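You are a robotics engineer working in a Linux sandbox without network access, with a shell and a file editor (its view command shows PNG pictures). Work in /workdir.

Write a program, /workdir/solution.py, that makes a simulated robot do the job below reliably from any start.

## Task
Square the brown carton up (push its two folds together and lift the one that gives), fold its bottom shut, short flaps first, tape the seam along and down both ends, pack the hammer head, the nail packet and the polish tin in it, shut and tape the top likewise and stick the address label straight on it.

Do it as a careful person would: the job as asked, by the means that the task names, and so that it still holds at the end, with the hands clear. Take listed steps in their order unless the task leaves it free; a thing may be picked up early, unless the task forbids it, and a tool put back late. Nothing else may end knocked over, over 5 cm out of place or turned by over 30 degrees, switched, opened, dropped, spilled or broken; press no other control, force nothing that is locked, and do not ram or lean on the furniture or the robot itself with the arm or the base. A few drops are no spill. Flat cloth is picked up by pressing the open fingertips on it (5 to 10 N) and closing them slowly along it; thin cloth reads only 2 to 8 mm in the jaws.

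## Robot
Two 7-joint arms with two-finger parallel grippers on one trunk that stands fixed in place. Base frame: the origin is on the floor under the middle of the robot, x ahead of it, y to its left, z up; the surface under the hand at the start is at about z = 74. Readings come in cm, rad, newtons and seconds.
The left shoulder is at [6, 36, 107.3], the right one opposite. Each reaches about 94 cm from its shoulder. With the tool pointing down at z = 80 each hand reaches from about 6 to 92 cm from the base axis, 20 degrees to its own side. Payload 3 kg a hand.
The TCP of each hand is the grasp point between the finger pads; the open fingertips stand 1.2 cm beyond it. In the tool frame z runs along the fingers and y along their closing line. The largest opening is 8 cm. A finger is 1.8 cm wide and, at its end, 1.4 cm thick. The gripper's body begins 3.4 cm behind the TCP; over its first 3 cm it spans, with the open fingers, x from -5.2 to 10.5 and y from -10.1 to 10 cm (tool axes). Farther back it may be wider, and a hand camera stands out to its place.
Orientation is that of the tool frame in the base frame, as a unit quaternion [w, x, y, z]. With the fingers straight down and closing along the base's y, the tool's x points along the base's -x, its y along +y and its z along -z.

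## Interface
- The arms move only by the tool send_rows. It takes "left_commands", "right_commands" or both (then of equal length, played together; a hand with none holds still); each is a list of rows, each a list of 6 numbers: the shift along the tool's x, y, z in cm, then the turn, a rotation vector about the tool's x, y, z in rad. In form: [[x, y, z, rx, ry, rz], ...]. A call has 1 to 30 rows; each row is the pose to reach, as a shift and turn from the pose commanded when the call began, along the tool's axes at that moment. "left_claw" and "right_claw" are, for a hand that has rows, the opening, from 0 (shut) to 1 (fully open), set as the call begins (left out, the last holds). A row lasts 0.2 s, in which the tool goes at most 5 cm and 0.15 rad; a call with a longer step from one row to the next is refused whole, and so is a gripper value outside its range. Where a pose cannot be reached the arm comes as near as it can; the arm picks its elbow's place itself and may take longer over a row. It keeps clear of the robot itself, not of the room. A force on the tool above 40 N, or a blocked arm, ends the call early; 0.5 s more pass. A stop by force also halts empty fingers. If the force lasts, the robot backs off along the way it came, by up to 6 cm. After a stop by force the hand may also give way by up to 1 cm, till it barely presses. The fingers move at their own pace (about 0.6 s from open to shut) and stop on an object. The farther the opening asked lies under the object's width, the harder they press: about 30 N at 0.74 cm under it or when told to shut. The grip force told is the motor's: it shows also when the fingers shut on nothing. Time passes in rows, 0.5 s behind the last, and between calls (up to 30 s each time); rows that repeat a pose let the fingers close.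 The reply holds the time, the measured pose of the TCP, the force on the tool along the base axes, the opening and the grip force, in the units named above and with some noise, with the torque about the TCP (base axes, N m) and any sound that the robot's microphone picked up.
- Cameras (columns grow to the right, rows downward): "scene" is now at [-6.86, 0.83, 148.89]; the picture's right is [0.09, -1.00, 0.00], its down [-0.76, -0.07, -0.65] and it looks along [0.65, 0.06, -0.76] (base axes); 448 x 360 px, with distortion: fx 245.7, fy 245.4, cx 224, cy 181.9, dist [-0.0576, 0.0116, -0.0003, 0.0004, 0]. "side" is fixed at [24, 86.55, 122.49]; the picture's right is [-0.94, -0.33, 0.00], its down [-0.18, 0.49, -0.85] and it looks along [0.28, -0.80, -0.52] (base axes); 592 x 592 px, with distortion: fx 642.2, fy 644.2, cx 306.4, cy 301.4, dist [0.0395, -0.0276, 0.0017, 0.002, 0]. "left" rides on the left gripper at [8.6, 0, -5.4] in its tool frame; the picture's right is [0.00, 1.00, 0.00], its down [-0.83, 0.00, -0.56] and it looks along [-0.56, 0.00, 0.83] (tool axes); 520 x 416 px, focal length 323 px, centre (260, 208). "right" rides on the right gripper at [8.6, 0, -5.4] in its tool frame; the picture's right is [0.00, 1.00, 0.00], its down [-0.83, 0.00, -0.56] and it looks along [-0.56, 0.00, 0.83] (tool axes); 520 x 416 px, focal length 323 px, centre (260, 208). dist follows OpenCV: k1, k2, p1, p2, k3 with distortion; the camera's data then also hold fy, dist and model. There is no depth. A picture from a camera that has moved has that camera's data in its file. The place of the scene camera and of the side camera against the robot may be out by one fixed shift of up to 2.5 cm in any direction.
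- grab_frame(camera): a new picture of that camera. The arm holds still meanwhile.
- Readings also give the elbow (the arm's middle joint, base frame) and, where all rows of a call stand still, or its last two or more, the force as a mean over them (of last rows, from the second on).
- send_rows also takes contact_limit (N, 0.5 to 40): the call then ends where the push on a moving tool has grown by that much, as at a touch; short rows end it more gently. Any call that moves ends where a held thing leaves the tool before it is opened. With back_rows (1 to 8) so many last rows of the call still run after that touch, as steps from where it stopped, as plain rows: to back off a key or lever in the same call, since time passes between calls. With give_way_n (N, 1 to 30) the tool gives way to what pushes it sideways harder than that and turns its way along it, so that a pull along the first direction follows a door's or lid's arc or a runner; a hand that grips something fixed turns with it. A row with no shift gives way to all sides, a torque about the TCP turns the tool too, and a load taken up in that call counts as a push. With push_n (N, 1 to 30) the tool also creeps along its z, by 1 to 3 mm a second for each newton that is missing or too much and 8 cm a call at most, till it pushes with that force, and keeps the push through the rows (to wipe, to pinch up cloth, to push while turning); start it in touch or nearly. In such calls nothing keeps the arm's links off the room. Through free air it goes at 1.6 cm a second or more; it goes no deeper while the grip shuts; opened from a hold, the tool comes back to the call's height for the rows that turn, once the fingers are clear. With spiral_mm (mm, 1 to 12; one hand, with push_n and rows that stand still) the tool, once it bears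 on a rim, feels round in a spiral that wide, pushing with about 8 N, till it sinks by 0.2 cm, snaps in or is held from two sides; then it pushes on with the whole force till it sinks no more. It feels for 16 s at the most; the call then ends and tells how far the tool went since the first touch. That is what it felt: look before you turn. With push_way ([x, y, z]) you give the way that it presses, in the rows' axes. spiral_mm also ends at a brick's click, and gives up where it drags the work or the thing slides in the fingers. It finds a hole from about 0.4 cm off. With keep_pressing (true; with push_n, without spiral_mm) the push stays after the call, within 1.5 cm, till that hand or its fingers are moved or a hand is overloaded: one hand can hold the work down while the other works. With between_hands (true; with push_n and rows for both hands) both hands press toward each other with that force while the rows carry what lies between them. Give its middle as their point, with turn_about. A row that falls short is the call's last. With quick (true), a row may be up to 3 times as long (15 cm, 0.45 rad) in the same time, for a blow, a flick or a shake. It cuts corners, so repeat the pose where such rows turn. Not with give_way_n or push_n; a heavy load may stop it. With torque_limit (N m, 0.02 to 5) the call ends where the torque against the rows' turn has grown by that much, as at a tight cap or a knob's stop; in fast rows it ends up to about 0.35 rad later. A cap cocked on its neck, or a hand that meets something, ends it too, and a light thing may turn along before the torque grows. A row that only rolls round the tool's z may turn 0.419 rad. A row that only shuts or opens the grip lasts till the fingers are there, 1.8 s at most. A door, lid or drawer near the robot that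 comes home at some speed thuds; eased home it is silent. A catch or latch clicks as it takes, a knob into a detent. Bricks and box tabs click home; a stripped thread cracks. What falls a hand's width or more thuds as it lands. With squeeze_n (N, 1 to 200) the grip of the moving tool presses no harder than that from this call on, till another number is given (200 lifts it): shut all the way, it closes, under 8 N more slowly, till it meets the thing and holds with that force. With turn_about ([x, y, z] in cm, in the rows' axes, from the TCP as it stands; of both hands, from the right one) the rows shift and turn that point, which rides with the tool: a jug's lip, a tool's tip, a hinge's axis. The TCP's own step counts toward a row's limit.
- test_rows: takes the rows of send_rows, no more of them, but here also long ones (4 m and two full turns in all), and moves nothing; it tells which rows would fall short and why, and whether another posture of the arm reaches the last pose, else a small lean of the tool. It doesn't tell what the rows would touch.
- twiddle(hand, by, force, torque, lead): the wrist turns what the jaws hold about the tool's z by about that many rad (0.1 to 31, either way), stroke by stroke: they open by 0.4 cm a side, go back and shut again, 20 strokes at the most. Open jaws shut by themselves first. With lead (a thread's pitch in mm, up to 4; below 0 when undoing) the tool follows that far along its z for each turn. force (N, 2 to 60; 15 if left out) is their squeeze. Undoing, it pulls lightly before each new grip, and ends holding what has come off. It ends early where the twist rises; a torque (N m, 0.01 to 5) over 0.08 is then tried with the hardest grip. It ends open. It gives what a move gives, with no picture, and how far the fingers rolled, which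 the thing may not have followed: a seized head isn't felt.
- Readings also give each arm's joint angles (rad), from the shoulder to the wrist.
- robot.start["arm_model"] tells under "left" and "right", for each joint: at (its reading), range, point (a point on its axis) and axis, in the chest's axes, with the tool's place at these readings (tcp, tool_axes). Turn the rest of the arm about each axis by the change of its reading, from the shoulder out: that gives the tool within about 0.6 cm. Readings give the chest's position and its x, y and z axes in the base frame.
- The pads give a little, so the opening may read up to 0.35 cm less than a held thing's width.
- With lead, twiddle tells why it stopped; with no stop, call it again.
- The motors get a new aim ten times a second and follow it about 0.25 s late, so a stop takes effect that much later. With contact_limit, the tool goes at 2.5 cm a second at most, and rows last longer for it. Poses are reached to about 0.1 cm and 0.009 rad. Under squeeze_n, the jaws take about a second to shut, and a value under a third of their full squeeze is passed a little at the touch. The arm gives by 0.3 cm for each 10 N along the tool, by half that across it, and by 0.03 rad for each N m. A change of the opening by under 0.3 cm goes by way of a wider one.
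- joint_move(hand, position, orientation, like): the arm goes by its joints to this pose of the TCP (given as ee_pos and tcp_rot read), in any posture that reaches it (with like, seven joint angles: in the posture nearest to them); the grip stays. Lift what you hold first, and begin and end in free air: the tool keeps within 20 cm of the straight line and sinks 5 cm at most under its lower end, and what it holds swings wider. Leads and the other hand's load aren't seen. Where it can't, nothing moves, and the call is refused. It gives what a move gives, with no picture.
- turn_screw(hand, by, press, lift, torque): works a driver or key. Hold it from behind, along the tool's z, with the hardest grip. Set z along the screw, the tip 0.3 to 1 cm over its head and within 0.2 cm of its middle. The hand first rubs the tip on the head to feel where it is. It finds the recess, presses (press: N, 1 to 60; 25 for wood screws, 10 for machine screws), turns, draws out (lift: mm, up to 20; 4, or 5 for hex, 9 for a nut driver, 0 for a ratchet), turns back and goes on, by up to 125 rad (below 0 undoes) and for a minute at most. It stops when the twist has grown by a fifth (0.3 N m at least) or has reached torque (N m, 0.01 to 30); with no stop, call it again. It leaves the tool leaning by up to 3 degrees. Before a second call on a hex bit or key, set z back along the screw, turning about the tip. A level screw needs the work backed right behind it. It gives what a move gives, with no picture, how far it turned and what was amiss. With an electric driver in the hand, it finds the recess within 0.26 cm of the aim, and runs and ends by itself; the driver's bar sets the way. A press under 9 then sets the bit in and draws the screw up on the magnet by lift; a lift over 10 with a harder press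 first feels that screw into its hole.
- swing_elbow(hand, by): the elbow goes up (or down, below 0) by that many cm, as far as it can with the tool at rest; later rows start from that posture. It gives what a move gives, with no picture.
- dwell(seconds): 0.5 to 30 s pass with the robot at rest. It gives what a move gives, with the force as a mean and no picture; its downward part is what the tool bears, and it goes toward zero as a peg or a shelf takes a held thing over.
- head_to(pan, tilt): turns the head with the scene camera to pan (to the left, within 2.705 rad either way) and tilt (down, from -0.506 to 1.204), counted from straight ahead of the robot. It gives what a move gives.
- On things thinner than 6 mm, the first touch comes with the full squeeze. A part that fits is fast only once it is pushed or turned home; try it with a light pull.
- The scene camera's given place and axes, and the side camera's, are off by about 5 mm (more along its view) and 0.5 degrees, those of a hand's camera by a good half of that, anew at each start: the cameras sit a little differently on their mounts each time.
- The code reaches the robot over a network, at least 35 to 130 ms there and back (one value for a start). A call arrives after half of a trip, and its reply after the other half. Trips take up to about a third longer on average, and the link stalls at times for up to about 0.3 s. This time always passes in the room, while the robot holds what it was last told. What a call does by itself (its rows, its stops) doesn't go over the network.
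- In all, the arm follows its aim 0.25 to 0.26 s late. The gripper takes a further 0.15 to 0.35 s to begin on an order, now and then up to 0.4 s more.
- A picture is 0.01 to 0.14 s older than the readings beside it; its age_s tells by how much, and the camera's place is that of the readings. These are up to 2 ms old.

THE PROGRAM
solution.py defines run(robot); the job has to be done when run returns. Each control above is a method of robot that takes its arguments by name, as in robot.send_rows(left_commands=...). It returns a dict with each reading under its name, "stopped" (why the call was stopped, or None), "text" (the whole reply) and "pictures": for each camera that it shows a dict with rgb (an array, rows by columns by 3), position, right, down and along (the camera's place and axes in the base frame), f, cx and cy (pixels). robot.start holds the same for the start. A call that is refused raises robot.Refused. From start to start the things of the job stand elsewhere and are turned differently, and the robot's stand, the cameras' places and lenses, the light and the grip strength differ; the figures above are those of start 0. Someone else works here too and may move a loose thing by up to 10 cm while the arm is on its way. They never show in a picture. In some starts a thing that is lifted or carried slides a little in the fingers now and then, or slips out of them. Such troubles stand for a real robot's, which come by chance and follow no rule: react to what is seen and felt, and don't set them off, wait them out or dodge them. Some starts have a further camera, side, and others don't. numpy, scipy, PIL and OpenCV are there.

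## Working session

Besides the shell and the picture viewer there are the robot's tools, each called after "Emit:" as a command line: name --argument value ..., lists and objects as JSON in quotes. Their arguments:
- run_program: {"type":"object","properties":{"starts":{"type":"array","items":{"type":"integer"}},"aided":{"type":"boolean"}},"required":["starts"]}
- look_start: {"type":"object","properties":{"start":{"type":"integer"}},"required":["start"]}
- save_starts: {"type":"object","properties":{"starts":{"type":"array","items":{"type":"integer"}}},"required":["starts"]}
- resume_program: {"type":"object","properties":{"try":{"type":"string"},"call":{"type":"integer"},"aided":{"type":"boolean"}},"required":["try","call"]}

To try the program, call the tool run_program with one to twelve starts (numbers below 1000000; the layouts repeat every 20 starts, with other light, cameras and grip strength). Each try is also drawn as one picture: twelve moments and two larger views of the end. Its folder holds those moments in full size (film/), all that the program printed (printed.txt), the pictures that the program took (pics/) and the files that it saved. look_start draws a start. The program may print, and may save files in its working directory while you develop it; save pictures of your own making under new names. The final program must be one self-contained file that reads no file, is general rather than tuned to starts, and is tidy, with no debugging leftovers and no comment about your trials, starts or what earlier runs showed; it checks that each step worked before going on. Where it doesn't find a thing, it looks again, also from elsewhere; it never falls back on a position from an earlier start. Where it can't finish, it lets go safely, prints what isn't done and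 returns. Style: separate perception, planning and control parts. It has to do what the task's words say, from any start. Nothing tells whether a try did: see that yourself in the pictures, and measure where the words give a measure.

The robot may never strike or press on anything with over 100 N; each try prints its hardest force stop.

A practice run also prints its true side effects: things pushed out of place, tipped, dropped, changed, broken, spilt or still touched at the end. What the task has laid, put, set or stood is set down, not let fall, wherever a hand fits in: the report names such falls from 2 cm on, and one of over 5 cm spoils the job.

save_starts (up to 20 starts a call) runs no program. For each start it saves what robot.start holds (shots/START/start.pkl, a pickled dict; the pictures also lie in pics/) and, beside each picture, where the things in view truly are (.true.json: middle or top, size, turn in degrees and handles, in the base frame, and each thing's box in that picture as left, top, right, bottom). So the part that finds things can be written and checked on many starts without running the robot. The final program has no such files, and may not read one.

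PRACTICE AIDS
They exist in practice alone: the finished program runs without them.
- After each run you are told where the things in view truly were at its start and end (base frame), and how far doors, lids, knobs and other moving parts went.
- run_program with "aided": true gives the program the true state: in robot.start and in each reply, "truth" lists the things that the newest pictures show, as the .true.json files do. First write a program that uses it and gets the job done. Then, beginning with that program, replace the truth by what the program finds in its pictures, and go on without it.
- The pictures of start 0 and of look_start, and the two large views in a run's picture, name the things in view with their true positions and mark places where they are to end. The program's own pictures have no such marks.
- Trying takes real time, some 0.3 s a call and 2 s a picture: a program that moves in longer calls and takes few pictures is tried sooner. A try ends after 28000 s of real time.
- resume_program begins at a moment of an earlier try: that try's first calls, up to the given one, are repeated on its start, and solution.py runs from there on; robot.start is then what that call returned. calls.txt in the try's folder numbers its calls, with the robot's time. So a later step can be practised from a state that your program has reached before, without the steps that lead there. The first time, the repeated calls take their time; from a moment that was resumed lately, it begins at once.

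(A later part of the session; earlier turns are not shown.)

View /workdir/tmp/m.png

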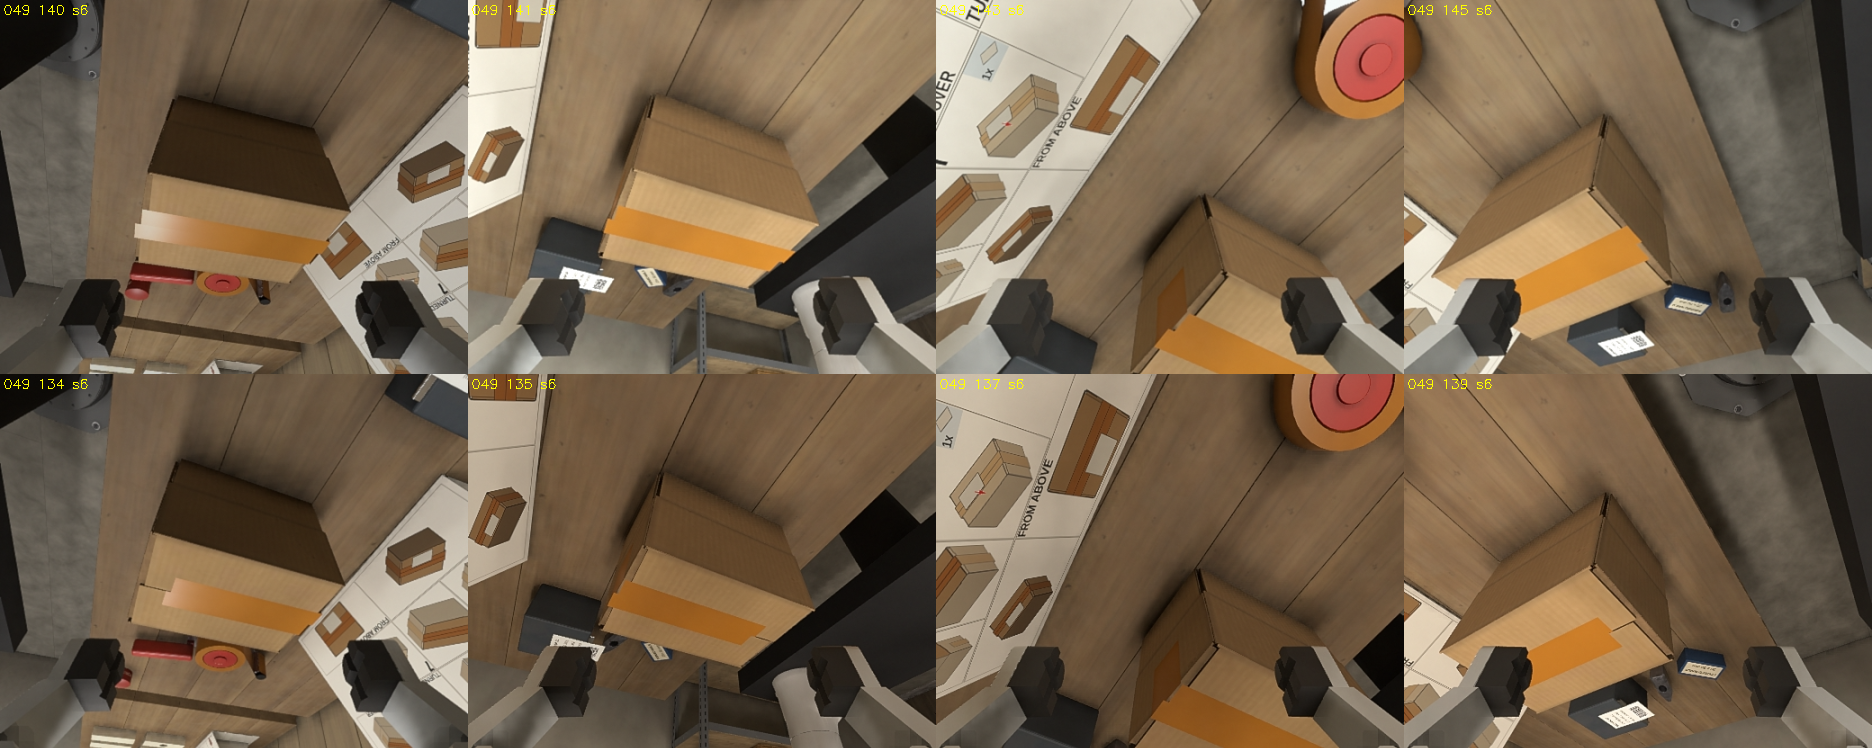

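```bash
cd /workdir && wc -l src/*.py && cat src/f_job.py
```

```text
  157 src/a_geometry.py
  168 src/b_models.py
  284 src/c_perception.py
  417 src/d_planning.py
   85 src/dev.py
  132 src/e_control.py
  542 src/f_job.py
 1785 total


# ======================================================================================================
# The job
# ======================================================================================================

def check(condition, complaint):
    if not condition:
        raise Trouble(complaint)


class Job:
    """The steps of the job, each of which looks first, acts and then checks its result."""

    def __init__(self, robot):
        self.hands = Hands(robot)
        self.first_views = [View.of(hand, picture) for hand, picture in robot.start['pictures'].items() if hand in SIDE]
        self.arms = {hand: Arm(robot.start['arm_model'][hand], vec(*robot.start['chest position'])) for hand in SIDE}
        self.cameras = self.table = self.site = self.carton = None
        self.pinning = False    # whether the left hand is holding the flaps down
        self.places = {}        # the frame of each thing that lies on the table
        self.held = None        # the hand that carries something and the pose in which it took it

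    def steps(self):
        return [('find the things', self.survey),
                ('lay the flat carton in a free place', self.lay_out),
                ('square the carton up', self.square_up),
                ('stand the carton on its top', self.stand_up),
                ('fold the short bottom flaps', self.fold_short_flaps),
                ('turn the seam into reach', self.spin),
                ('shut and tape the bottom', self.shut_and_tape),
                ('turn the carton upright', self.overturn),
                ('spread the long top flaps', self.splay),
                *[(f'pack the {item.name}', lambda item=item: self.pack(item)) for item in ITEMS],
                ('fold the short top flaps', self.fold_short_flaps),
                ('shut and tape the top', self.shut_and_tape),
                ('stick the label on', self.label)]

    # ---- looking

    @property
    def height(self):
        """The height at which the hands pass over the carton and the small things."""
        return max([TABLE_HEIGHT + FEEDER_TOP] + [part[:, 2].max() for part in (self.carton.bulk if self.carton else ())]) + HEADROOM

    def view(self, hand):
        return self.cameras.develop(self.hands.view(hand))

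    def parts(self, *leaving_out):
        """The parts of all that is on the table, but for some things."""
        parts = [part for thing, place in self.places.items() if thing not in leaving_out for part in place.place(thing.bulk)]
        return parts + (self.carton.bulk if self.carton and FLAT not in leaving_out else [])

    def photograph(self, viewpoints):
        views = []
        for numbers in viewpoints:
            self.hands.travel(self.height, BASE.moved(TABLE_HEIGHT * EZ), FULL_OPENING, hold=3, **survey_poses(*numbers))
            views += [self.hands.view(hand) for hand in SIDE]
        return views

    def find(self, thing, views, reach=None):
        """Look for a thing in some views, within a reach of its last place or anywhere, and note where it is."""
        allowed = on_table(self.table) & (within(self.places[thing], reach) if reach else True)
        arguments = (views, TABLE_HEIGHT, self.parts(thing), allowed)
        found = (find_feeder(*arguments) if thing is FEEDER else find_flat(*arguments, self.places.get(FLAT)) if thing is FLAT
                 else find_thing(thing, *arguments))
        if found:
            self.places[thing] = found
        return found

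    def find_again(self, thing, views):
        """Look for a thing near its last place, and then all over the table."""
        found = self.find(thing, views, 14)
        for viewpoints in (SURVEY, SECOND_SURVEY):
            if not found and not self.pinning:
                views = views + [self.cameras.develop(view) for view in self.photograph(viewpoints)]
                found = self.find(thing, views)
        check(found, f'the {thing.name} is not to be seen')
        return found

    def look_out(self):
        """Views from two opposite corners of the site."""
        self.hands.travel(self.height, lookout_frame(self.site), FULL_OPENING, hold=3, **lookout_poses())
        for hand in SIDE:
            self.hands.unwind(hand)
        return [self.view(hand) for hand in SIDE]

    def look_at_carton(self):
        views = self.look_out()
        found = find_carton(views, self.carton, ())
        if not found:
            views += [self.cameras.develop(view) for view in self.photograph(SURVEY)]
            found = find_carton(views, self.carton, ())
        check(found, 'the carton does not look as it should')
        self.carton = found
        return views

    def survey(self):
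        views, wanted = list(self.first_views), (LEAFLET, FEEDER, GUN, FLAT, TIN, PACKET, HAMMER)
        for viewpoints in (SURVEY, SECOND_SURVEY):
            views += self.photograph(viewpoints)
            self.cameras, self.places = Cameras(views, TABLE_HEIGHT), {}
            developed = [self.cameras.develop(view) for view in views]
            self.table = find_table(developed, TABLE_HEIGHT)
            missing = [thing.name for thing in wanted if not self.find(thing, developed)]
            if not missing:
                break
        check(not missing, 'not found: ' + ', '.join(missing))

    def choose_site(self, work, yaws):
        """The best frame for some work: clear of what must stay put and, if that can be, of the items and near the carton."""
        near = self.carton.frame if self.carton else self.places[FLAT]
        items = [Obstacles(place.place(item.parts)) for item, place in self.places.items() if item in ITEMS]

        def cost(frame):
            return 0.005 * frame.gap(near) + 0.1 * sum(item.clearance(frame.to_base(work.low_space)) < 1 for item in items)

        self.site = work.best_frame(self.arms, Obstacles(self.parts(FLAT, *ITEMS)), self.table, yaws, cost)

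    # ---- handling loose things

    def make_way(self, hand, goal):
        """Park the other hand if it stands near the way to a goal."""
        other, = set(SIDE) - {hand}
        if not self.pinning and SIDE[hand] * (goal[0] - self.hands.aim[other][0])[1] < 34:
            self.hands.travel(self.height, **{other: (vec(44, 54 * SIDE[other], TABLE_HEIGHT + 35), upright())})

    def approach(self, thing, plan, height=13.0):
        """Bring a hand over a thing until it has seen it stay in place. plan() gives the hand, its pose and maybe more."""
        for _ in range(4):
            hand, pose, *more = plan()
            before = self.places[thing]
            self.make_way(hand, pose)
            over = shifted(pose, height * EZ)
            self.hands.travel(self.height, opening=FULL_OPENING, hold=3, **{hand: over})
            now = self.find_again(thing, [self.view(hand)]).nearest_turn(before, min(thing.period, 180) if thing in ITEMS else 360)
            if before.gap(now) < 1.2 and abs(now.yaw - before.yaw) < 10 and np.allclose(self.hands.aim[hand][0], over[0], atol=1):
                return hand, now.pose(before.local_pose(pose)), *more
        raise Trouble(f'the {thing.name} does not stay in one place')

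    def take(self, thing, hand, pose, width, opening):
        self.hands.go(hand, shifted(pose, 4.5 * EZ), opening=opening)
        check(not self.hands.touch(hand, pose, 6, step=0.6), f'the fingers met something beside the {thing.name}')
        self.hands.grip(hand, 0)
        check(abs(self.hands.width(hand) - width) < 0.6, f'the {thing.name} is not in the fingers')
        self.held = hand, pose

    def set_down(self, hand, pose):
        """Lower what a hand holds until it, or the hand, is borne, and let go."""
        self.hands.touch(hand, shifted(pose, -1.5 * EZ), 3)
        self.hands.grip(hand, self.hands.width(hand) + 1.2, 4)
        self.held = None
        self.hands.shift(hand, 14 * EZ)

    def put_back(self):
        hand, pose = self.held
        self.hands.go(hand, shifted(pose, 18 * EZ), shifted(pose, 2.5 * EZ), hold=3)
        self.set_down(hand, pose)

    def drag(self, item, good):
        """Drag an item under the fingertips to a good place."""
        def plan():
            found = plan_drag(item, self.places[item], Obstacles(self.parts(item)), self.table, self.arms, good)
            check(found, f'there is no free place for the {item.name}')
            return found

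        hand, pose, shift = self.approach(item, plan)
        self.hands.go(hand, shifted(pose, 0.8 * EZ), opening=0)
        self.hands.push(8, **{hand: []})
        self.hands.push(8, step=1.0, hold=2, **{hand: [shifted(self.hands.aim[hand], shift)]})
        self.hands.shift(hand, 3 * EZ, 13 * EZ)
        self.hands.grip(hand, FULL_OPENING)
        self.places[item] = Frame(self.places[item].origin + shift, self.places[item].yaw)
        self.find_again(item, [self.view(hand)])

    def clear_away(self, space):
        """Drag the items out of a space (points); returns how many drags that took."""
        def room(item, place):
            return Obstacles(place.place(item.parts)).clearance(space)

        for drags in range(6):
            in_the_way = [item for item in ITEMS if item in self.places and room(item, self.places[item]) < 1.0]
            if not in_the_way:
                return drags
            item = min(in_the_way, key=lambda item: -self.places[item].gap(self.site))
            fixed = Obstacles(self.parts(FLAT, item))
            self.drag(item, lambda places: [grasp and room(item, place) > 2.2
                                            for place, grasp in zip(places, plan_grasps(item, places, fixed, self.arms))])
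        raise Trouble('the items stay in the way')

    # ---- squaring up

    def lay_out(self):
        work = squaring_work()
        self.choose_site(work, (-15, -10, -5, 0))
        for _ in range(5):
            flat = self.places[FLAT]
            turn = wrap(self.site.yaw - flat.yaw)
            in_place = flat.gap(self.site) < 0.9 and abs(turn) < 3
            goal = flat if in_place else Frame(self.site.origin, flat.yaw + np.clip(turn, -100, 100))
            way, swept = plan_slide(flat, goal, self.parts(FLAT, *ITEMS), self.parts(FLAT, LEAFLET, FEEDER, GUN), self.table)
            self.clear_away(np.vstack([swept, self.site.to_base(work.low_space)]))
            if self.find_again(FLAT, self.look_out()).gap(flat) > 1.2:
                continue
            if in_place:
                return
            self.slide(self.places[FLAT], way)
            self.find_again(FLAT, self.look_out())
        raise Trouble('the flat carton did not follow the fingers')

    def slide(self, flat, way):
        hands = self.hands
        hands.travel(self.height, flat, 2.5, **sliding_poses(way[-1].yaw - flat.yaw, 2.2))
        hands.push(8, left=[], right=[])
        for first in range(0, len(way), 20):
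            grip, part = {hand: flat.local_pose(hands.aim[hand]) for hand in SIDE}, way[first:first + 20]
            hands.push(8, step=2.0, swing=0.1, hold=2, **together(*[held_at(frame, grip) for frame in part]))
            flat = self.places[FLAT] = part[-1]

    def square_up(self):
        """Push the folds together, lift the right one, and bend the walls past square, since they spring back."""
        hands, flat = self.hands, self.places[FLAT]
        hands.travel(self.height, flat, 4.8, **fold_grip(1.1, 0.8))
        hands.move(flat, step=0.4, **together(fold_grip(1.1), fold_grip(0.5)))
        hands.move(flat, step=0.15, hold=3, **together(fold_grip(-0.3)))
        check(3 < hands.load('left', 'right') < 22, 'the folds are not between the fingers')
        hands.shift('right', 1.2 * EZ, step=0.3)
        hands.move(flat, step=0.1, hold=5, **together(opening_poses(*OPENING[0, :-1], 1.25)))
        hands.move(flat, step=0.15, **together(opening_poses(*OPENING[0])))
        hands.move(flat, hold=3, **opening_way(OPENING[:4]))
        check(1.5 < hands.load('left', 'right') < 11, 'the fold did not give')
        del self.places[FLAT]
        self.carton = Carton(flat.moved(LYING_PLACE), (88,))
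        hands.move(flat, hold=3, **opening_way(OPENING[3:]))
        hands.wait(25)
        hands.move(flat, hold=3, **opening_way(EASING))
        hands.move(step=0.6, **{hand: [shifted(hands.aim[hand], flat.axes @ by)] for hand, by in (('left', (0, 5, 3)), ('right', (0, -6, 0)))})
        self.look_at_carton()
        check(72 < self.carton.bends[0] < 105, 'the carton is not square')

    def turn_over(self, grip, start, end, heights, opening):
        """Squeeze the carton between the hands, turn it as grip says at some heights and set it down; start and end lie at its middle."""
        hands, squeeze = self.hands, -0.24
        hands.travel(self.height, start, opening, **grip(0, 1.8))
        hands.move(start, step=0.3, hold=3, **together(grip(0, squeeze)))
        check(2.5 < hands.load('left', 'right') < 20, 'the carton is not between the hands')
        frames = [start.toward(end, share) for share in np.linspace(0, 1, len(heights))]
        hands.move(step=1.5, swing=0.1, hold=2, **together(*[
            held_at(Frame(vec(*frame.origin[:2], TABLE_HEIGHT + height), frame.yaw), grip(share, squeeze))
            for frame, share, height in zip(frames, np.linspace(0, 1, len(heights)), heights)]))
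        hands.move(end.moved(EZ), step=1.5, **together(grip(1, squeeze)))
        hands.move(end, step=0.4, hold=2, **together(grip(1, squeeze)))
        hands.move(end, step=0.6, **together(grip(1, 1.0), held_at(Frame(5 * EZ), grip(1, 2.5))))

    def stand_up(self):
        shares = np.linspace(0, 1, 10)
        end = self.site.moved(STANDING_PLACE)
        self.turn_over(standing_grip, self.carton.frame.moved(FLANK * EZ), end.moved(BOTTOM_UP.middle * EZ),
                       FLANK + 1 + 4.3 * shares + 3 * sin(180 * shares), 4.4)
        self.carton = Carton(end.moved(turn=-90), (0, 0, 0), BOTTOM_UP)
        self.look_at_carton()

    def overturn(self):
        self.turn_over(overturning_grip, self.carton.frame.moved(BOTTOM_UP.middle * EZ), self.site.moved((UPRIGHT.middle + 0.1) * EZ),
                       17.5 - 2.5 * np.linspace(0, 1, 21) ** 3, 5.6)
        self.carton = Carton(self.site, (0, 0, 0), UPRIGHT)
        self.look_at_carton()

    # ---- folding

    def sweep(self, poses, *keys, **options):
        """Move through poses(angle, reach) for some (angle, reach) keys."""
        return self.hands.move(self.carton.frame, step=1.0, hold=2, **options, **together(*[poses(*key) for key in keys]))

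    def fold_short_flaps(self):
        """Bend the short flaps far past level and hold them, so that they stay level when let go."""
        def poses(angle, reach):
            return short_flap_poses(self.carton.stance, angle, reach)

        self.hands.travel(self.height, self.carton.frame, FULL_OPENING, **poses(-15, 5.5))
        self.sweep(poses, (0, 5), (30, 4.5), (60, 4), (90, 3.3), (110, 3.2), (128, 3.2))
        for angle in range(136, 169, 8):
            self.sweep(poses, (angle, 3.2))
            if self.hands.load('left', 'right') > 12:
                break
        self.hands.wait(15 if angle > 160 else 90)
        self.sweep(poses, (110, 3), (70, 3), (30, 5))
        self.hands.move(**{hand: [shifted(self.hands.aim[hand], by) for by in ((0, 0, 5), (0, 10 * side, 8))] for hand, side in SIDE.items()})
        self.carton = replace(self.carton, bends=self.carton.bends[:2] + (90,))
        self.look_at_carton()

    def spin(self):
        """Turn the carton on the table by one of its long flaps."""
        work = seam_work()
        self.choose_site(work, (-5, 0, 5, 10))
        hands, start, end = self.hands, self.carton.frame, self.site
        swept = [start.toward(end, share).to_base(cloud([box((-END, END), (-FLANK, FLANK), (1,))])) for share in np.linspace(0, 1, 9)]
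        if self.clear_away(np.vstack([*swept, end.to_base(work.low_space)])):
            self.look_at_carton()
            start = self.carton.frame
        self.make_way('left', start.pose(flap_pinch(10)))
        hands.travel(self.height, start, 4, left=flap_pinch(10))
        check(not hands.touch('left', flap_pinch(5.1), 4, start), 'the fingers met the flap')
        hands.grip('left', 0)
        check(0.1 < hands.width('left') < 1, 'the flap is not in the fingers')
        hands.go('left', *[start.toward(end, share).pose(flap_pinch(5.1)) for share in np.linspace(0, 1, 9)], swing=0.08, hold=2)
        hands.grip('left', 3.2, 4)
        self.carton = replace(self.carton, frame=end)
        self.look_at_carton()
        check(abs(self.carton.frame.yaw - end.yaw) < 10, 'the carton did not turn with its flap')

    def splay(self):
        """Bend the long flaps outward until they stay level, so that a hand can reach deep into the carton."""
        self.hands.travel(self.height, self.carton.frame, 4, **splaying_poses(10, 9))
        self.sweep(splaying_poses, (10, 6), (-10, 5.5), (-30, 5), *[(angle, 4.2) for angle in range(-50, -156, -15)])
        self.hands.wait(10)
        self.sweep(splaying_poses, *[(angle, 4.5) for angle in range(-140, -49, 15)], (-40, 9))
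        self.carton = replace(self.carton, bends=(-92, -92, 0))
        self.look_at_carton()
        check(max(self.carton.bends[:2]) < -70, 'the long flaps did not stay spread')

    def raise_long_flaps(self):
        start = min(self.carton.bends[:2]) - 5
        self.hands.travel(self.height, self.carton.frame, 4, **raising_poses(start, 8))
        self.sweep(raising_poses, *[(angle, np.interp(angle, (-75, -40), (6.4, 5.5))) for angle in np.linspace(start, 10, 9)])
        self.hands.wait(8)
        self.sweep(raising_poses, (-15, 5.5), (-35, 5.5), (-45, 8.5))
        self.carton = replace(self.carton, bends=(-22, -22, 90))
        self.look_at_carton()

    def shut_long_flaps(self):
        """Fold both long flaps, and end with the left hand pressing on both, astride the seam."""
        hands, frame, stance = self.hands, self.carton.frame, self.carton.stance

        def both(angle, reach):
            return long_flap_poses(stance, angle, reach)

        def left(angle, reach):
            return {'left': both(angle, reach)['left']}

        def straddle(angle, reach):
            return {'left': straddling_pose(stance, angle, reach)}

        start = min(*self.carton.bends[:2], 0) - 22
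        hands.travel(self.height, frame, 1.0, **both(start, 9))
        self.sweep(both, (start, 5.5))
        jammed = self.sweep(both, (-10, 5.5), (15, 5), (30, 5), (45, 5), (60, 5), (75, 4.6), limits={'contact_limit': 16})
        check(not jammed, 'the long flaps catch on the short ones')
        self.sweep(both, (85, 4.2), (93, 4))
        hands.wait(10)
        self.sweep(left, (60, 5), (30, 5), (0, 6), (-10, 8))
        hands.travel(frame.origin[2] + stance.top + 10, frame, STRADDLE_OPENING, **straddle(-10, 8))
        self.sweep(straddle, (-5, 6), (20, 5.2), (40, 5), (60, 4.5), (75, 4.2), (88, 3.8))
        hands.push(18, keep=True, left=[])
        self.pinning = True
        check(abs(frame.to_local(hands.pose('left')[0])[2] - straddle(90, 3.8)['left'][0][2]) < 0.7, 'the long flaps do not lie flat')
        hands.shift('right', (1, -1, 3), (3, -8, 8), frame=frame)
        self.carton = replace(self.carton, bends=(90, 90, 90))

    # ---- taping

    def roller(self):
        """Where the right hand means the gun's roller to be, in the carton's frame."""
        position, axes = self.carton.frame.local_pose(self.hands.aim['right'])
        return position + axes @ ROLLER_IN_HAND

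    def roll(self, *keys, force=None, way=None, **options):
        """Take the roller through (x, z, tilt) keys, pressing along a way if a force is given."""
        poses, frame = [roller_pose(*key) for key in keys], self.carton.frame
        if force:
            return self.hands.push(force, unit(way), frame, **{'step': 0.5, 'hold': 3, **options}, right=poses)
        return self.hands.go('right', *poses, frame=frame, **{'step': 0.4, 'swing': 0.05, 'hold': 4, **options})

    def drag_on_roller(self):
        return (self.carton.frame.axes.T @ self.hands.force('right'))[0]

    def roll_along_wall(self, end, *keys):
        """Feel for the far (1) or the near (-1) wall and press the roller along it through (z, tilt) keys; returns the wall's x."""
        met = self.hands.touch('right', roller_pose(self.roller()[0] - 3.2 * end, *keys[0]), 2.5, self.carton.frame, 0.25)
        check(met, 'the roller does not meet the wall')
        touching, depth = self.roller()[0], TAPE_PRESSURE * roller_give(keys[0][1])
        for z, tilt in keys:
            for _ in range(4):
                self.roll((touching - end * depth, z, tilt))
                missing = TAPE_PRESSURE - end * self.drag_on_roller()
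                if abs(missing) < 1.0 or missing > 0 and depth == MOST_GIVE:
                    break
                depth = min(depth + missing * roller_give(tilt), MOST_GIVE)
            check(3 < end * self.drag_on_roller() < 9, 'the roller does not bear on the wall')
        return touching - end * ROLLER_RADIUS

    def tape_far_end(self):
        """Roll up the far wall and over its edge; returns the edge's x."""
        top, low = self.carton.stance.top, leg_end(self.carton.stance)
        self.roll(*taping_keys(self.carton.stance)[:3], step=4, swing=0.12)
        edge = self.roll_along_wall(1, (low, FAR_TILT), (low + 1.3, FAR_TILT), (low + 2.6, FAR_TILT), (top - 0.6, TOP_TILT))
        self.roll((self.roller()[0], top + 0.5, TOP_TILT), (edge + 0.1, top + 1.3, TOP_TILT), (edge, top + 1.8, TOP_TILT))
        for inward in (0.5, 1.0, 1.6):
            self.roll((self.roller()[0], top + 2, TOP_TILT), (edge - inward, top + 2, TOP_TILT), (edge - inward, top + 1.5, TOP_TILT), hold=1)
            self.roll((edge - inward, top + 1.5, TOP_TILT), force=7, way=-EZ, hold=6)
            if self.drag_on_roller() < 1.8:
                return edge
        raise Trouble('the roller does not get over the far edge')

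    def roll_on_top(self, x, tilt):
        self.roll((x, self.roller()[2], tilt), force=7, way=-EZ)
        check(abs(self.drag_on_roller()) < 3.5 and abs(self.roller()[2] - ROLLER_RADIUS - self.carton.stance.top) < 2, 'the roller does not run on the seam')

    def tape_seam(self, edge):
        """Roll to the near edge; on the way the left hand moves aside. Returns the height of the roller's middle on the lid."""
        for x in (7.5, 5):
            self.roll_on_top(x, TOP_TILT)
        level = self.roller()[2] + 0.2
        self.hands.go('left', *steadying_way(self.carton.stance), frame=self.carton.frame, step=2)
        self.hands.push(15, keep=True, left=[])
        for x, tilt in ((-3, -20), (edge + 1.2, EDGE_TILT)):
            self.roll_on_top(x, tilt)
        return level

    def tape_near_end(self, edge, level):
        """Roll off the near edge and down the wall, and tip the gun up until its blade cuts the tape."""
        top, low, clear = level - ROLLER_RADIUS, leg_end(self.carton.stance), edge - ROLLER_RADIUS - 0.8
        self.roll((edge - 0.6, self.roller()[2], EDGE_TILT), (clear, self.roller()[2], EDGE_TILT - 8), (clear, top - 1.4, NEAR_TILT))
        wall = self.roll_along_wall(-1, *[(z, NEAR_TILT) for z in (top - 1.4, top - 0.7, low + 2, low + 0.3)])
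        for tilt in (-55, -45, -41, -38, -35, -32):
            self.hands.go('right', cutting_pose(wall + 0.3, low, tilt), frame=self.carton.frame, step=0.5, swing=0.05, hold=2)
            if self.hands.heard('snap'):
                break
        check(self.hands.heard('snap'), 'the tape was not cut')
        self.roll(*taping_keys(self.carton.stance)[-3:], step=3, swing=0.12, hold=1)

    def shut_and_tape(self):
        if min(self.carton.bends[:2]) < -50:
            self.raise_long_flaps()
        self.shut_long_flaps()
        hand, pose = self.approach(GUN, lambda: ('right', self.places[GUN].pose(GUN_GRASP)), 17)
        self.take(GUN, hand, pose, GUN_HANDLE, 4.8)
        self.hands.shift(hand, 2 * EZ, (10 + self.carton.stance.top) * EZ)
        near_edge = self.tape_far_end() - 2 * END
        self.tape_near_end(near_edge, self.tape_seam(near_edge))
        self.put_back()
        self.hands.shift('left', (0, 2, 4), frame=self.carton.frame)
        self.pinning = False
        views = self.look_at_carton()
        for end in (1, -1):
            self.hands.travel(self.height, self.carton.frame, hold=3, right=end_viewpoint(self.carton.stance, end))
            views.append(self.view('right'))
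        seam, legs = measure_tape(views, self.carton)
        self.note('tape', seam, legs)
        check(seam > 0.9 and min(legs) > 3, 'the tape does not run along the seam and down both ends')

    def note(self, *what):
        pass

    # ---- packing

    def pack(self, item):
        hands, frame = self.hands, self.carton.frame

        def grasps(places):
            return plan_grasps(item, places, Obstacles(self.parts(item)), self.arms)

        def plan():
            found, = grasps([self.places[item]])
            check(found, f'no hand gets at the {item.name}')
            return found

        if not grasps([self.places[item]])[0]:
            self.drag(item, grasps)
        hand, pose = self.approach(item, plan)
        self.take(item, hand, pose, item.size[1], grasp_opening(item))
        x, y, yaw = PACKING[item]
        aside = frame.to_local(pose[0])[1]
        height = CARRY_HEIGHT if abs(aside) > 15 else CARRY_HEIGHT + 7
        hands.travel(TABLE_HEIGHT + height, frame, **{hand: (vec(x, np.sign(aside) * 16, height), upright(yaw))})
        hands.go(hand, *[(vec(x, y, z), upright(yaw)) for z in (height, UPRIGHT.top - 1)], frame=frame, step=3, hold=3)
        check(abs(hands.width(hand) - item.size[1]) < 0.6, f'the {item.name} slipped out')
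        self.set_down(hand, frame.pose((vec(x, y, UPRIGHT.top - 3), upright(yaw))))
        del self.places[item]
        hands.shift(hand, 6 * EZ, opening=FULL_OPENING, hold=3)
        self.view(hand)
        self.look_at_carton()

    # ---- labelling

    def label(self):
        hands = self.hands
        hand, _ = self.approach(FEEDER, lambda: ('left', self.places[FEEDER].pose((vec(-4, 0, FEEDER_TOP), upright()))), 11)
        feeder, frame = self.places[FEEDER], self.carton.frame
        around, held = label_scoop()
        hands.travel(TABLE_HEIGHT + 20, feeder, 2.2, left=shifted(around, (-3.5, 0, 0)))
        hands.go('left', around, frame=feeder, step=0.8, hold=2)
        hands.go('left', around, held, frame=feeder, step=0.35, hold=4, opening=0)
        hands.shift('left', (0.3, 0, 2), (1.5, 0, 5), (2, 0, 10), frame=feeder, step=0.5, hold=2)
        self.view('left')
        hands.travel(TABLE_HEIGHT + 22, frame, left=label_laying_pose(5.9, 8))
        hands.go('left', *[label_laying_pose(*key) for key in ((6.3, 5.8), (7.2, 4.5), (7.8, 3.5))], frame=frame, step=0.4, hold=2)
        self.view('left')
        self.view('right')
        hands.travel(self.height, frame, 0, right=shifted(label_pinning_pose(5), (0, -2, 0)))
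        hands.go('right', label_pinning_pose(0.8), frame=frame, step=1.5)
        hands.push(6, keep=True, right=[])
        hands.grip('left', 1.6, 4)
        hands.shift('left', (-1, 0.5, 0), (-2.5, 1.5, 0), (-4, 4, 1), frame=frame, step=0.4)
        hands.shift('right', 4 * EZ, step=1.5)
        hands.travel(self.height, lookout_frame(self.site), FULL_OPENING, left=lookout_poses()['left'])
        for x in (3.3, 1.1, -1.1, -3.3):
            hands.travel(frame.origin[2] + UPRIGHT.top + 5, frame, 1.6, right=tip_at(LABEL_PLACE + vec(x, 0, 0.6), upright()))
            hands.push(6, right=[])
        views = self.look_at_carton()
        frame = self.carton.frame
        label = find_thing(LABEL, views, frame.origin[2] + UPRIGHT.top, (), within(frame, 11))
        check(label, 'the label is not on the carton')
        self.note('label', frame.to_local(label.origin), wrap(label.yaw - frame.yaw, 180))
        check(abs(wrap(label.yaw - frame.yaw, 180)) < 5, 'the label is not straight')

    # ---- giving up a step

    def let_go(self):
        """Put back what a hand still carries and draw both hands out of the work."""
        hands = self.hands
        if self.held and hands.width(self.held[0]) > 1:
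            hands.shift(self.held[0], 12 * EZ, step=2)
            self.put_back()
        self.held, self.pinning = None, False
        hands.move(step=1.0, **{hand: [shifted(hands.aim[hand], -4 * hands.aim[hand][1][:, 2])] for hand in SIDE})


def run(robot):
    job = Job(robot)
    steps = job.steps()
    for done, (name, step) in enumerate(steps):
        for _ in range(3):
            try:
                step()
                break
            except (Trouble, robot.Refused) as trouble:
                print(f'Trying to {name}: {trouble}.')
                job.let_go()
        else:
            print('Not done: ' + '; '.join(name for name, _ in steps[done:]) + '.')
            return
```

```bash
cd /workdir && cat src/e_control.py
```

```text
# ======================================================================================================
# Control
# ======================================================================================================

class Trouble(Exception):
    """A step did not go as planned."""


class Hands:
    """Moves the two hands along lists of poses and keeps track of what they were last told."""

    ROWS_PER_CALL = 30
    STIFFNESS = 33.0        # N for each cm that a hand gives
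    TWIST = 0.03            # rad that it gives for each N m

    def __init__(self, robot):
        self.robot = robot
        self.reading = robot.start
        self.aim = {hand: self.pose(hand) for hand in SIDE}

    def pose(self, hand):
        w, x, y, z = self.reading[hand + '_tcp_rot']
        return vec(*self.reading[hand + '_ee_pos']), Rotation.from_quat([x, y, z, w]).as_matrix()

    def force(self, hand):
        return vec(*self.reading[hand + '_ft_force'])

    def load(self, *hands):
        return max(np.linalg.norm(self.force(hand)) for hand in hands)

    def width(self, hand):
        return self.reading[hand + '_grip_width']

    def heard(self, sound):
        return any(sound in line for line in self.reading['text'].splitlines() if line.startswith('heard'))

    def view(self, hand):
        return View.of(hand, self.robot.grab_frame(camera=hand)['pictures'][hand])

    def wait(self, seconds):
        for part in np.diff(np.linspace(0, seconds, 2 + int(seconds / 30.01))):
            self.reading = self.robot.dwell(seconds=float(part))

    def unloaded_pose(self, hand):
        """The measured pose less what the hand gives under its load."""
        position, axes = self.pose(hand)
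        if self.load(hand) < 2.5:
            return position, axes
        twist = Rotation.from_rotvec(-self.TWIST * vec(*self.reading[hand + '_ft_torque'])).as_matrix()
        return position - self.force(hand) / self.STIFFNESS, twist @ axes

    def move(self, frame=BASE, step=4.5, swing=0.14, hold=1, opening=None, limits=None, **ways):
        """Move hands together through their poses (left=[...], right=[...]), given in a frame.

        step (cm) and swing (rad) bound a row, hold rows end the move, opening (cm) is set as it begins and limits go
        to send_rows. Returns whether a contact limit ended the move; any other stop raises Trouble.
        """
        limits = limits or {}
        paths = self._paths({hand: [frame.pose(pose) for pose in way] for hand, way in ways.items()}, step, swing, hold)
        claws = {} if opening is None else {hand + '_claw': float(np.clip(opening / FULL_OPENING, 0, 1)) for hand in ways}
        for first in range(0, len(next(iter(paths.values()))), self.ROWS_PER_CALL):
            part = {hand: path[first:first + self.ROWS_PER_CALL] for hand, path in paths.items()}
            rows = {hand + '_commands': self._rows(hand, poses) for hand, poses in part.items()}
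            self.reading = self.robot.send_rows(**rows, **claws, **limits)
            stopped = self.reading['stopped']
            strayed = [hand for hand, poses in part.items() if not self._arrive(hand, poses[-1], limits.get('push_way'))]
            if stopped and 'contact_limit' in limits and 'as much as was asked' in self.reading['text']:
                return True
            if stopped or strayed:
                raise Trouble(f'a move was stopped ({stopped})' if stopped else f'the {strayed[0]} hand fell short')
        return False

    def go(self, hand, *poses, **options):
        return self.move(**options, **{hand: poses})

    def shift(self, hand, *offsets, frame=BASE, **options):
        """Move one hand by offsets from its aim, along a frame's axes."""
        return self.go(hand, *[shifted(self.aim[hand], frame.axes @ offset) for offset in offsets], **options)

    def travel(self, height, frame=BASE, opening=None, hold=1, **goals):
        """Bring hands to their goals by way of a height (base frame)."""
        self.move(opening=opening, hold=hold, **{hand: travel_way(hand, self.aim[hand], frame.pose(goal), height) for hand, goal in goals.items()})

    def grip(self, hand, opening, rows=5):
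        self.go(hand, opening=opening, hold=rows)

    def touch(self, hand, pose, force, frame=BASE, step=0.4):
        """Move toward a pose until the hand meets something; returns whether it did."""
        return self.go(hand, pose, frame=frame, step=step, limits={'contact_limit': force})

    def push(self, force, way=-EZ, frame=BASE, keep=False, hold=5, step=0.6, swing=0.05, **ways):
        """Go through poses, or stand, while pressing with a force; way is along the frame's axes."""
        limits = {'push_n': force, 'push_way': (self.aim[next(iter(ways))][1].T @ frame.axes @ way).tolist()}
        self.move(frame, step, swing, hold, limits={**limits, 'keep_pressing': True} if keep else limits, **ways)

    def unwind(self, hand):
        """Bring an arm that stands in free air back to an easy posture if it has wound itself up."""
        joints = vec(*self.reading[hand + '_joint angles'])
        if np.abs(joints[[2, 4]]).max() > 0.5:
            position, axes = self.aim[hand]
            x, y, z, w = Rotation.from_matrix(axes).as_quat().tolist()
            self.reading = self.robot.joint_move(hand=hand, position=position.tolist(), orientation=[w, x, y, z], like=Arm.EASY.tolist())
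            self.aim[hand] = self.pose(hand)

    def _paths(self, ways, step, swing, hold):
        paths = {hand: [] for hand in ways}
        last = {hand: self.aim[hand] for hand in ways}
        for k in range(max(len(way) for way in ways.values())):
            goal = {hand: way[k] if k < len(way) else last[hand] for hand, way in ways.items()}
            count = max(steps_needed(last[hand], goal[hand], step, swing) for hand in ways)
            for hand in ways:
                paths[hand] += [between(last[hand], goal[hand], share) for share in np.linspace(0, 1, count + 1)[1:]]
            last = goal
        return {hand: path + [last[hand]] * hold for hand, path in paths.items()}

    def _rows(self, hand, poses):
        position, axes = self.aim[hand]
        return [(axes.T @ (p - position)).tolist() + rotation_between(axes, r).tolist() for p, r in poses]

    def _arrive(self, hand, goal, push_way):
        """Bring the aim up to date after a call; returns whether the hand came to its goal."""
        position, axes = self.unloaded_pose(hand)
        if push_way is not None:
            way = self.aim[hand][1] @ push_way
            goal = shifted(goal, way * (way @ (position - goal[0])))
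        load = self.load(hand)
        arrived = (np.linalg.norm(position - goal[0]) < 0.9 + 0.03 * load
                   and np.linalg.norm(rotation_between(axes, goal[1])) < 0.06 + 0.003 * load)
        self.aim[hand] = goal if arrived and not self.reading['stopped'] else (position, axes)
        return arrived
```

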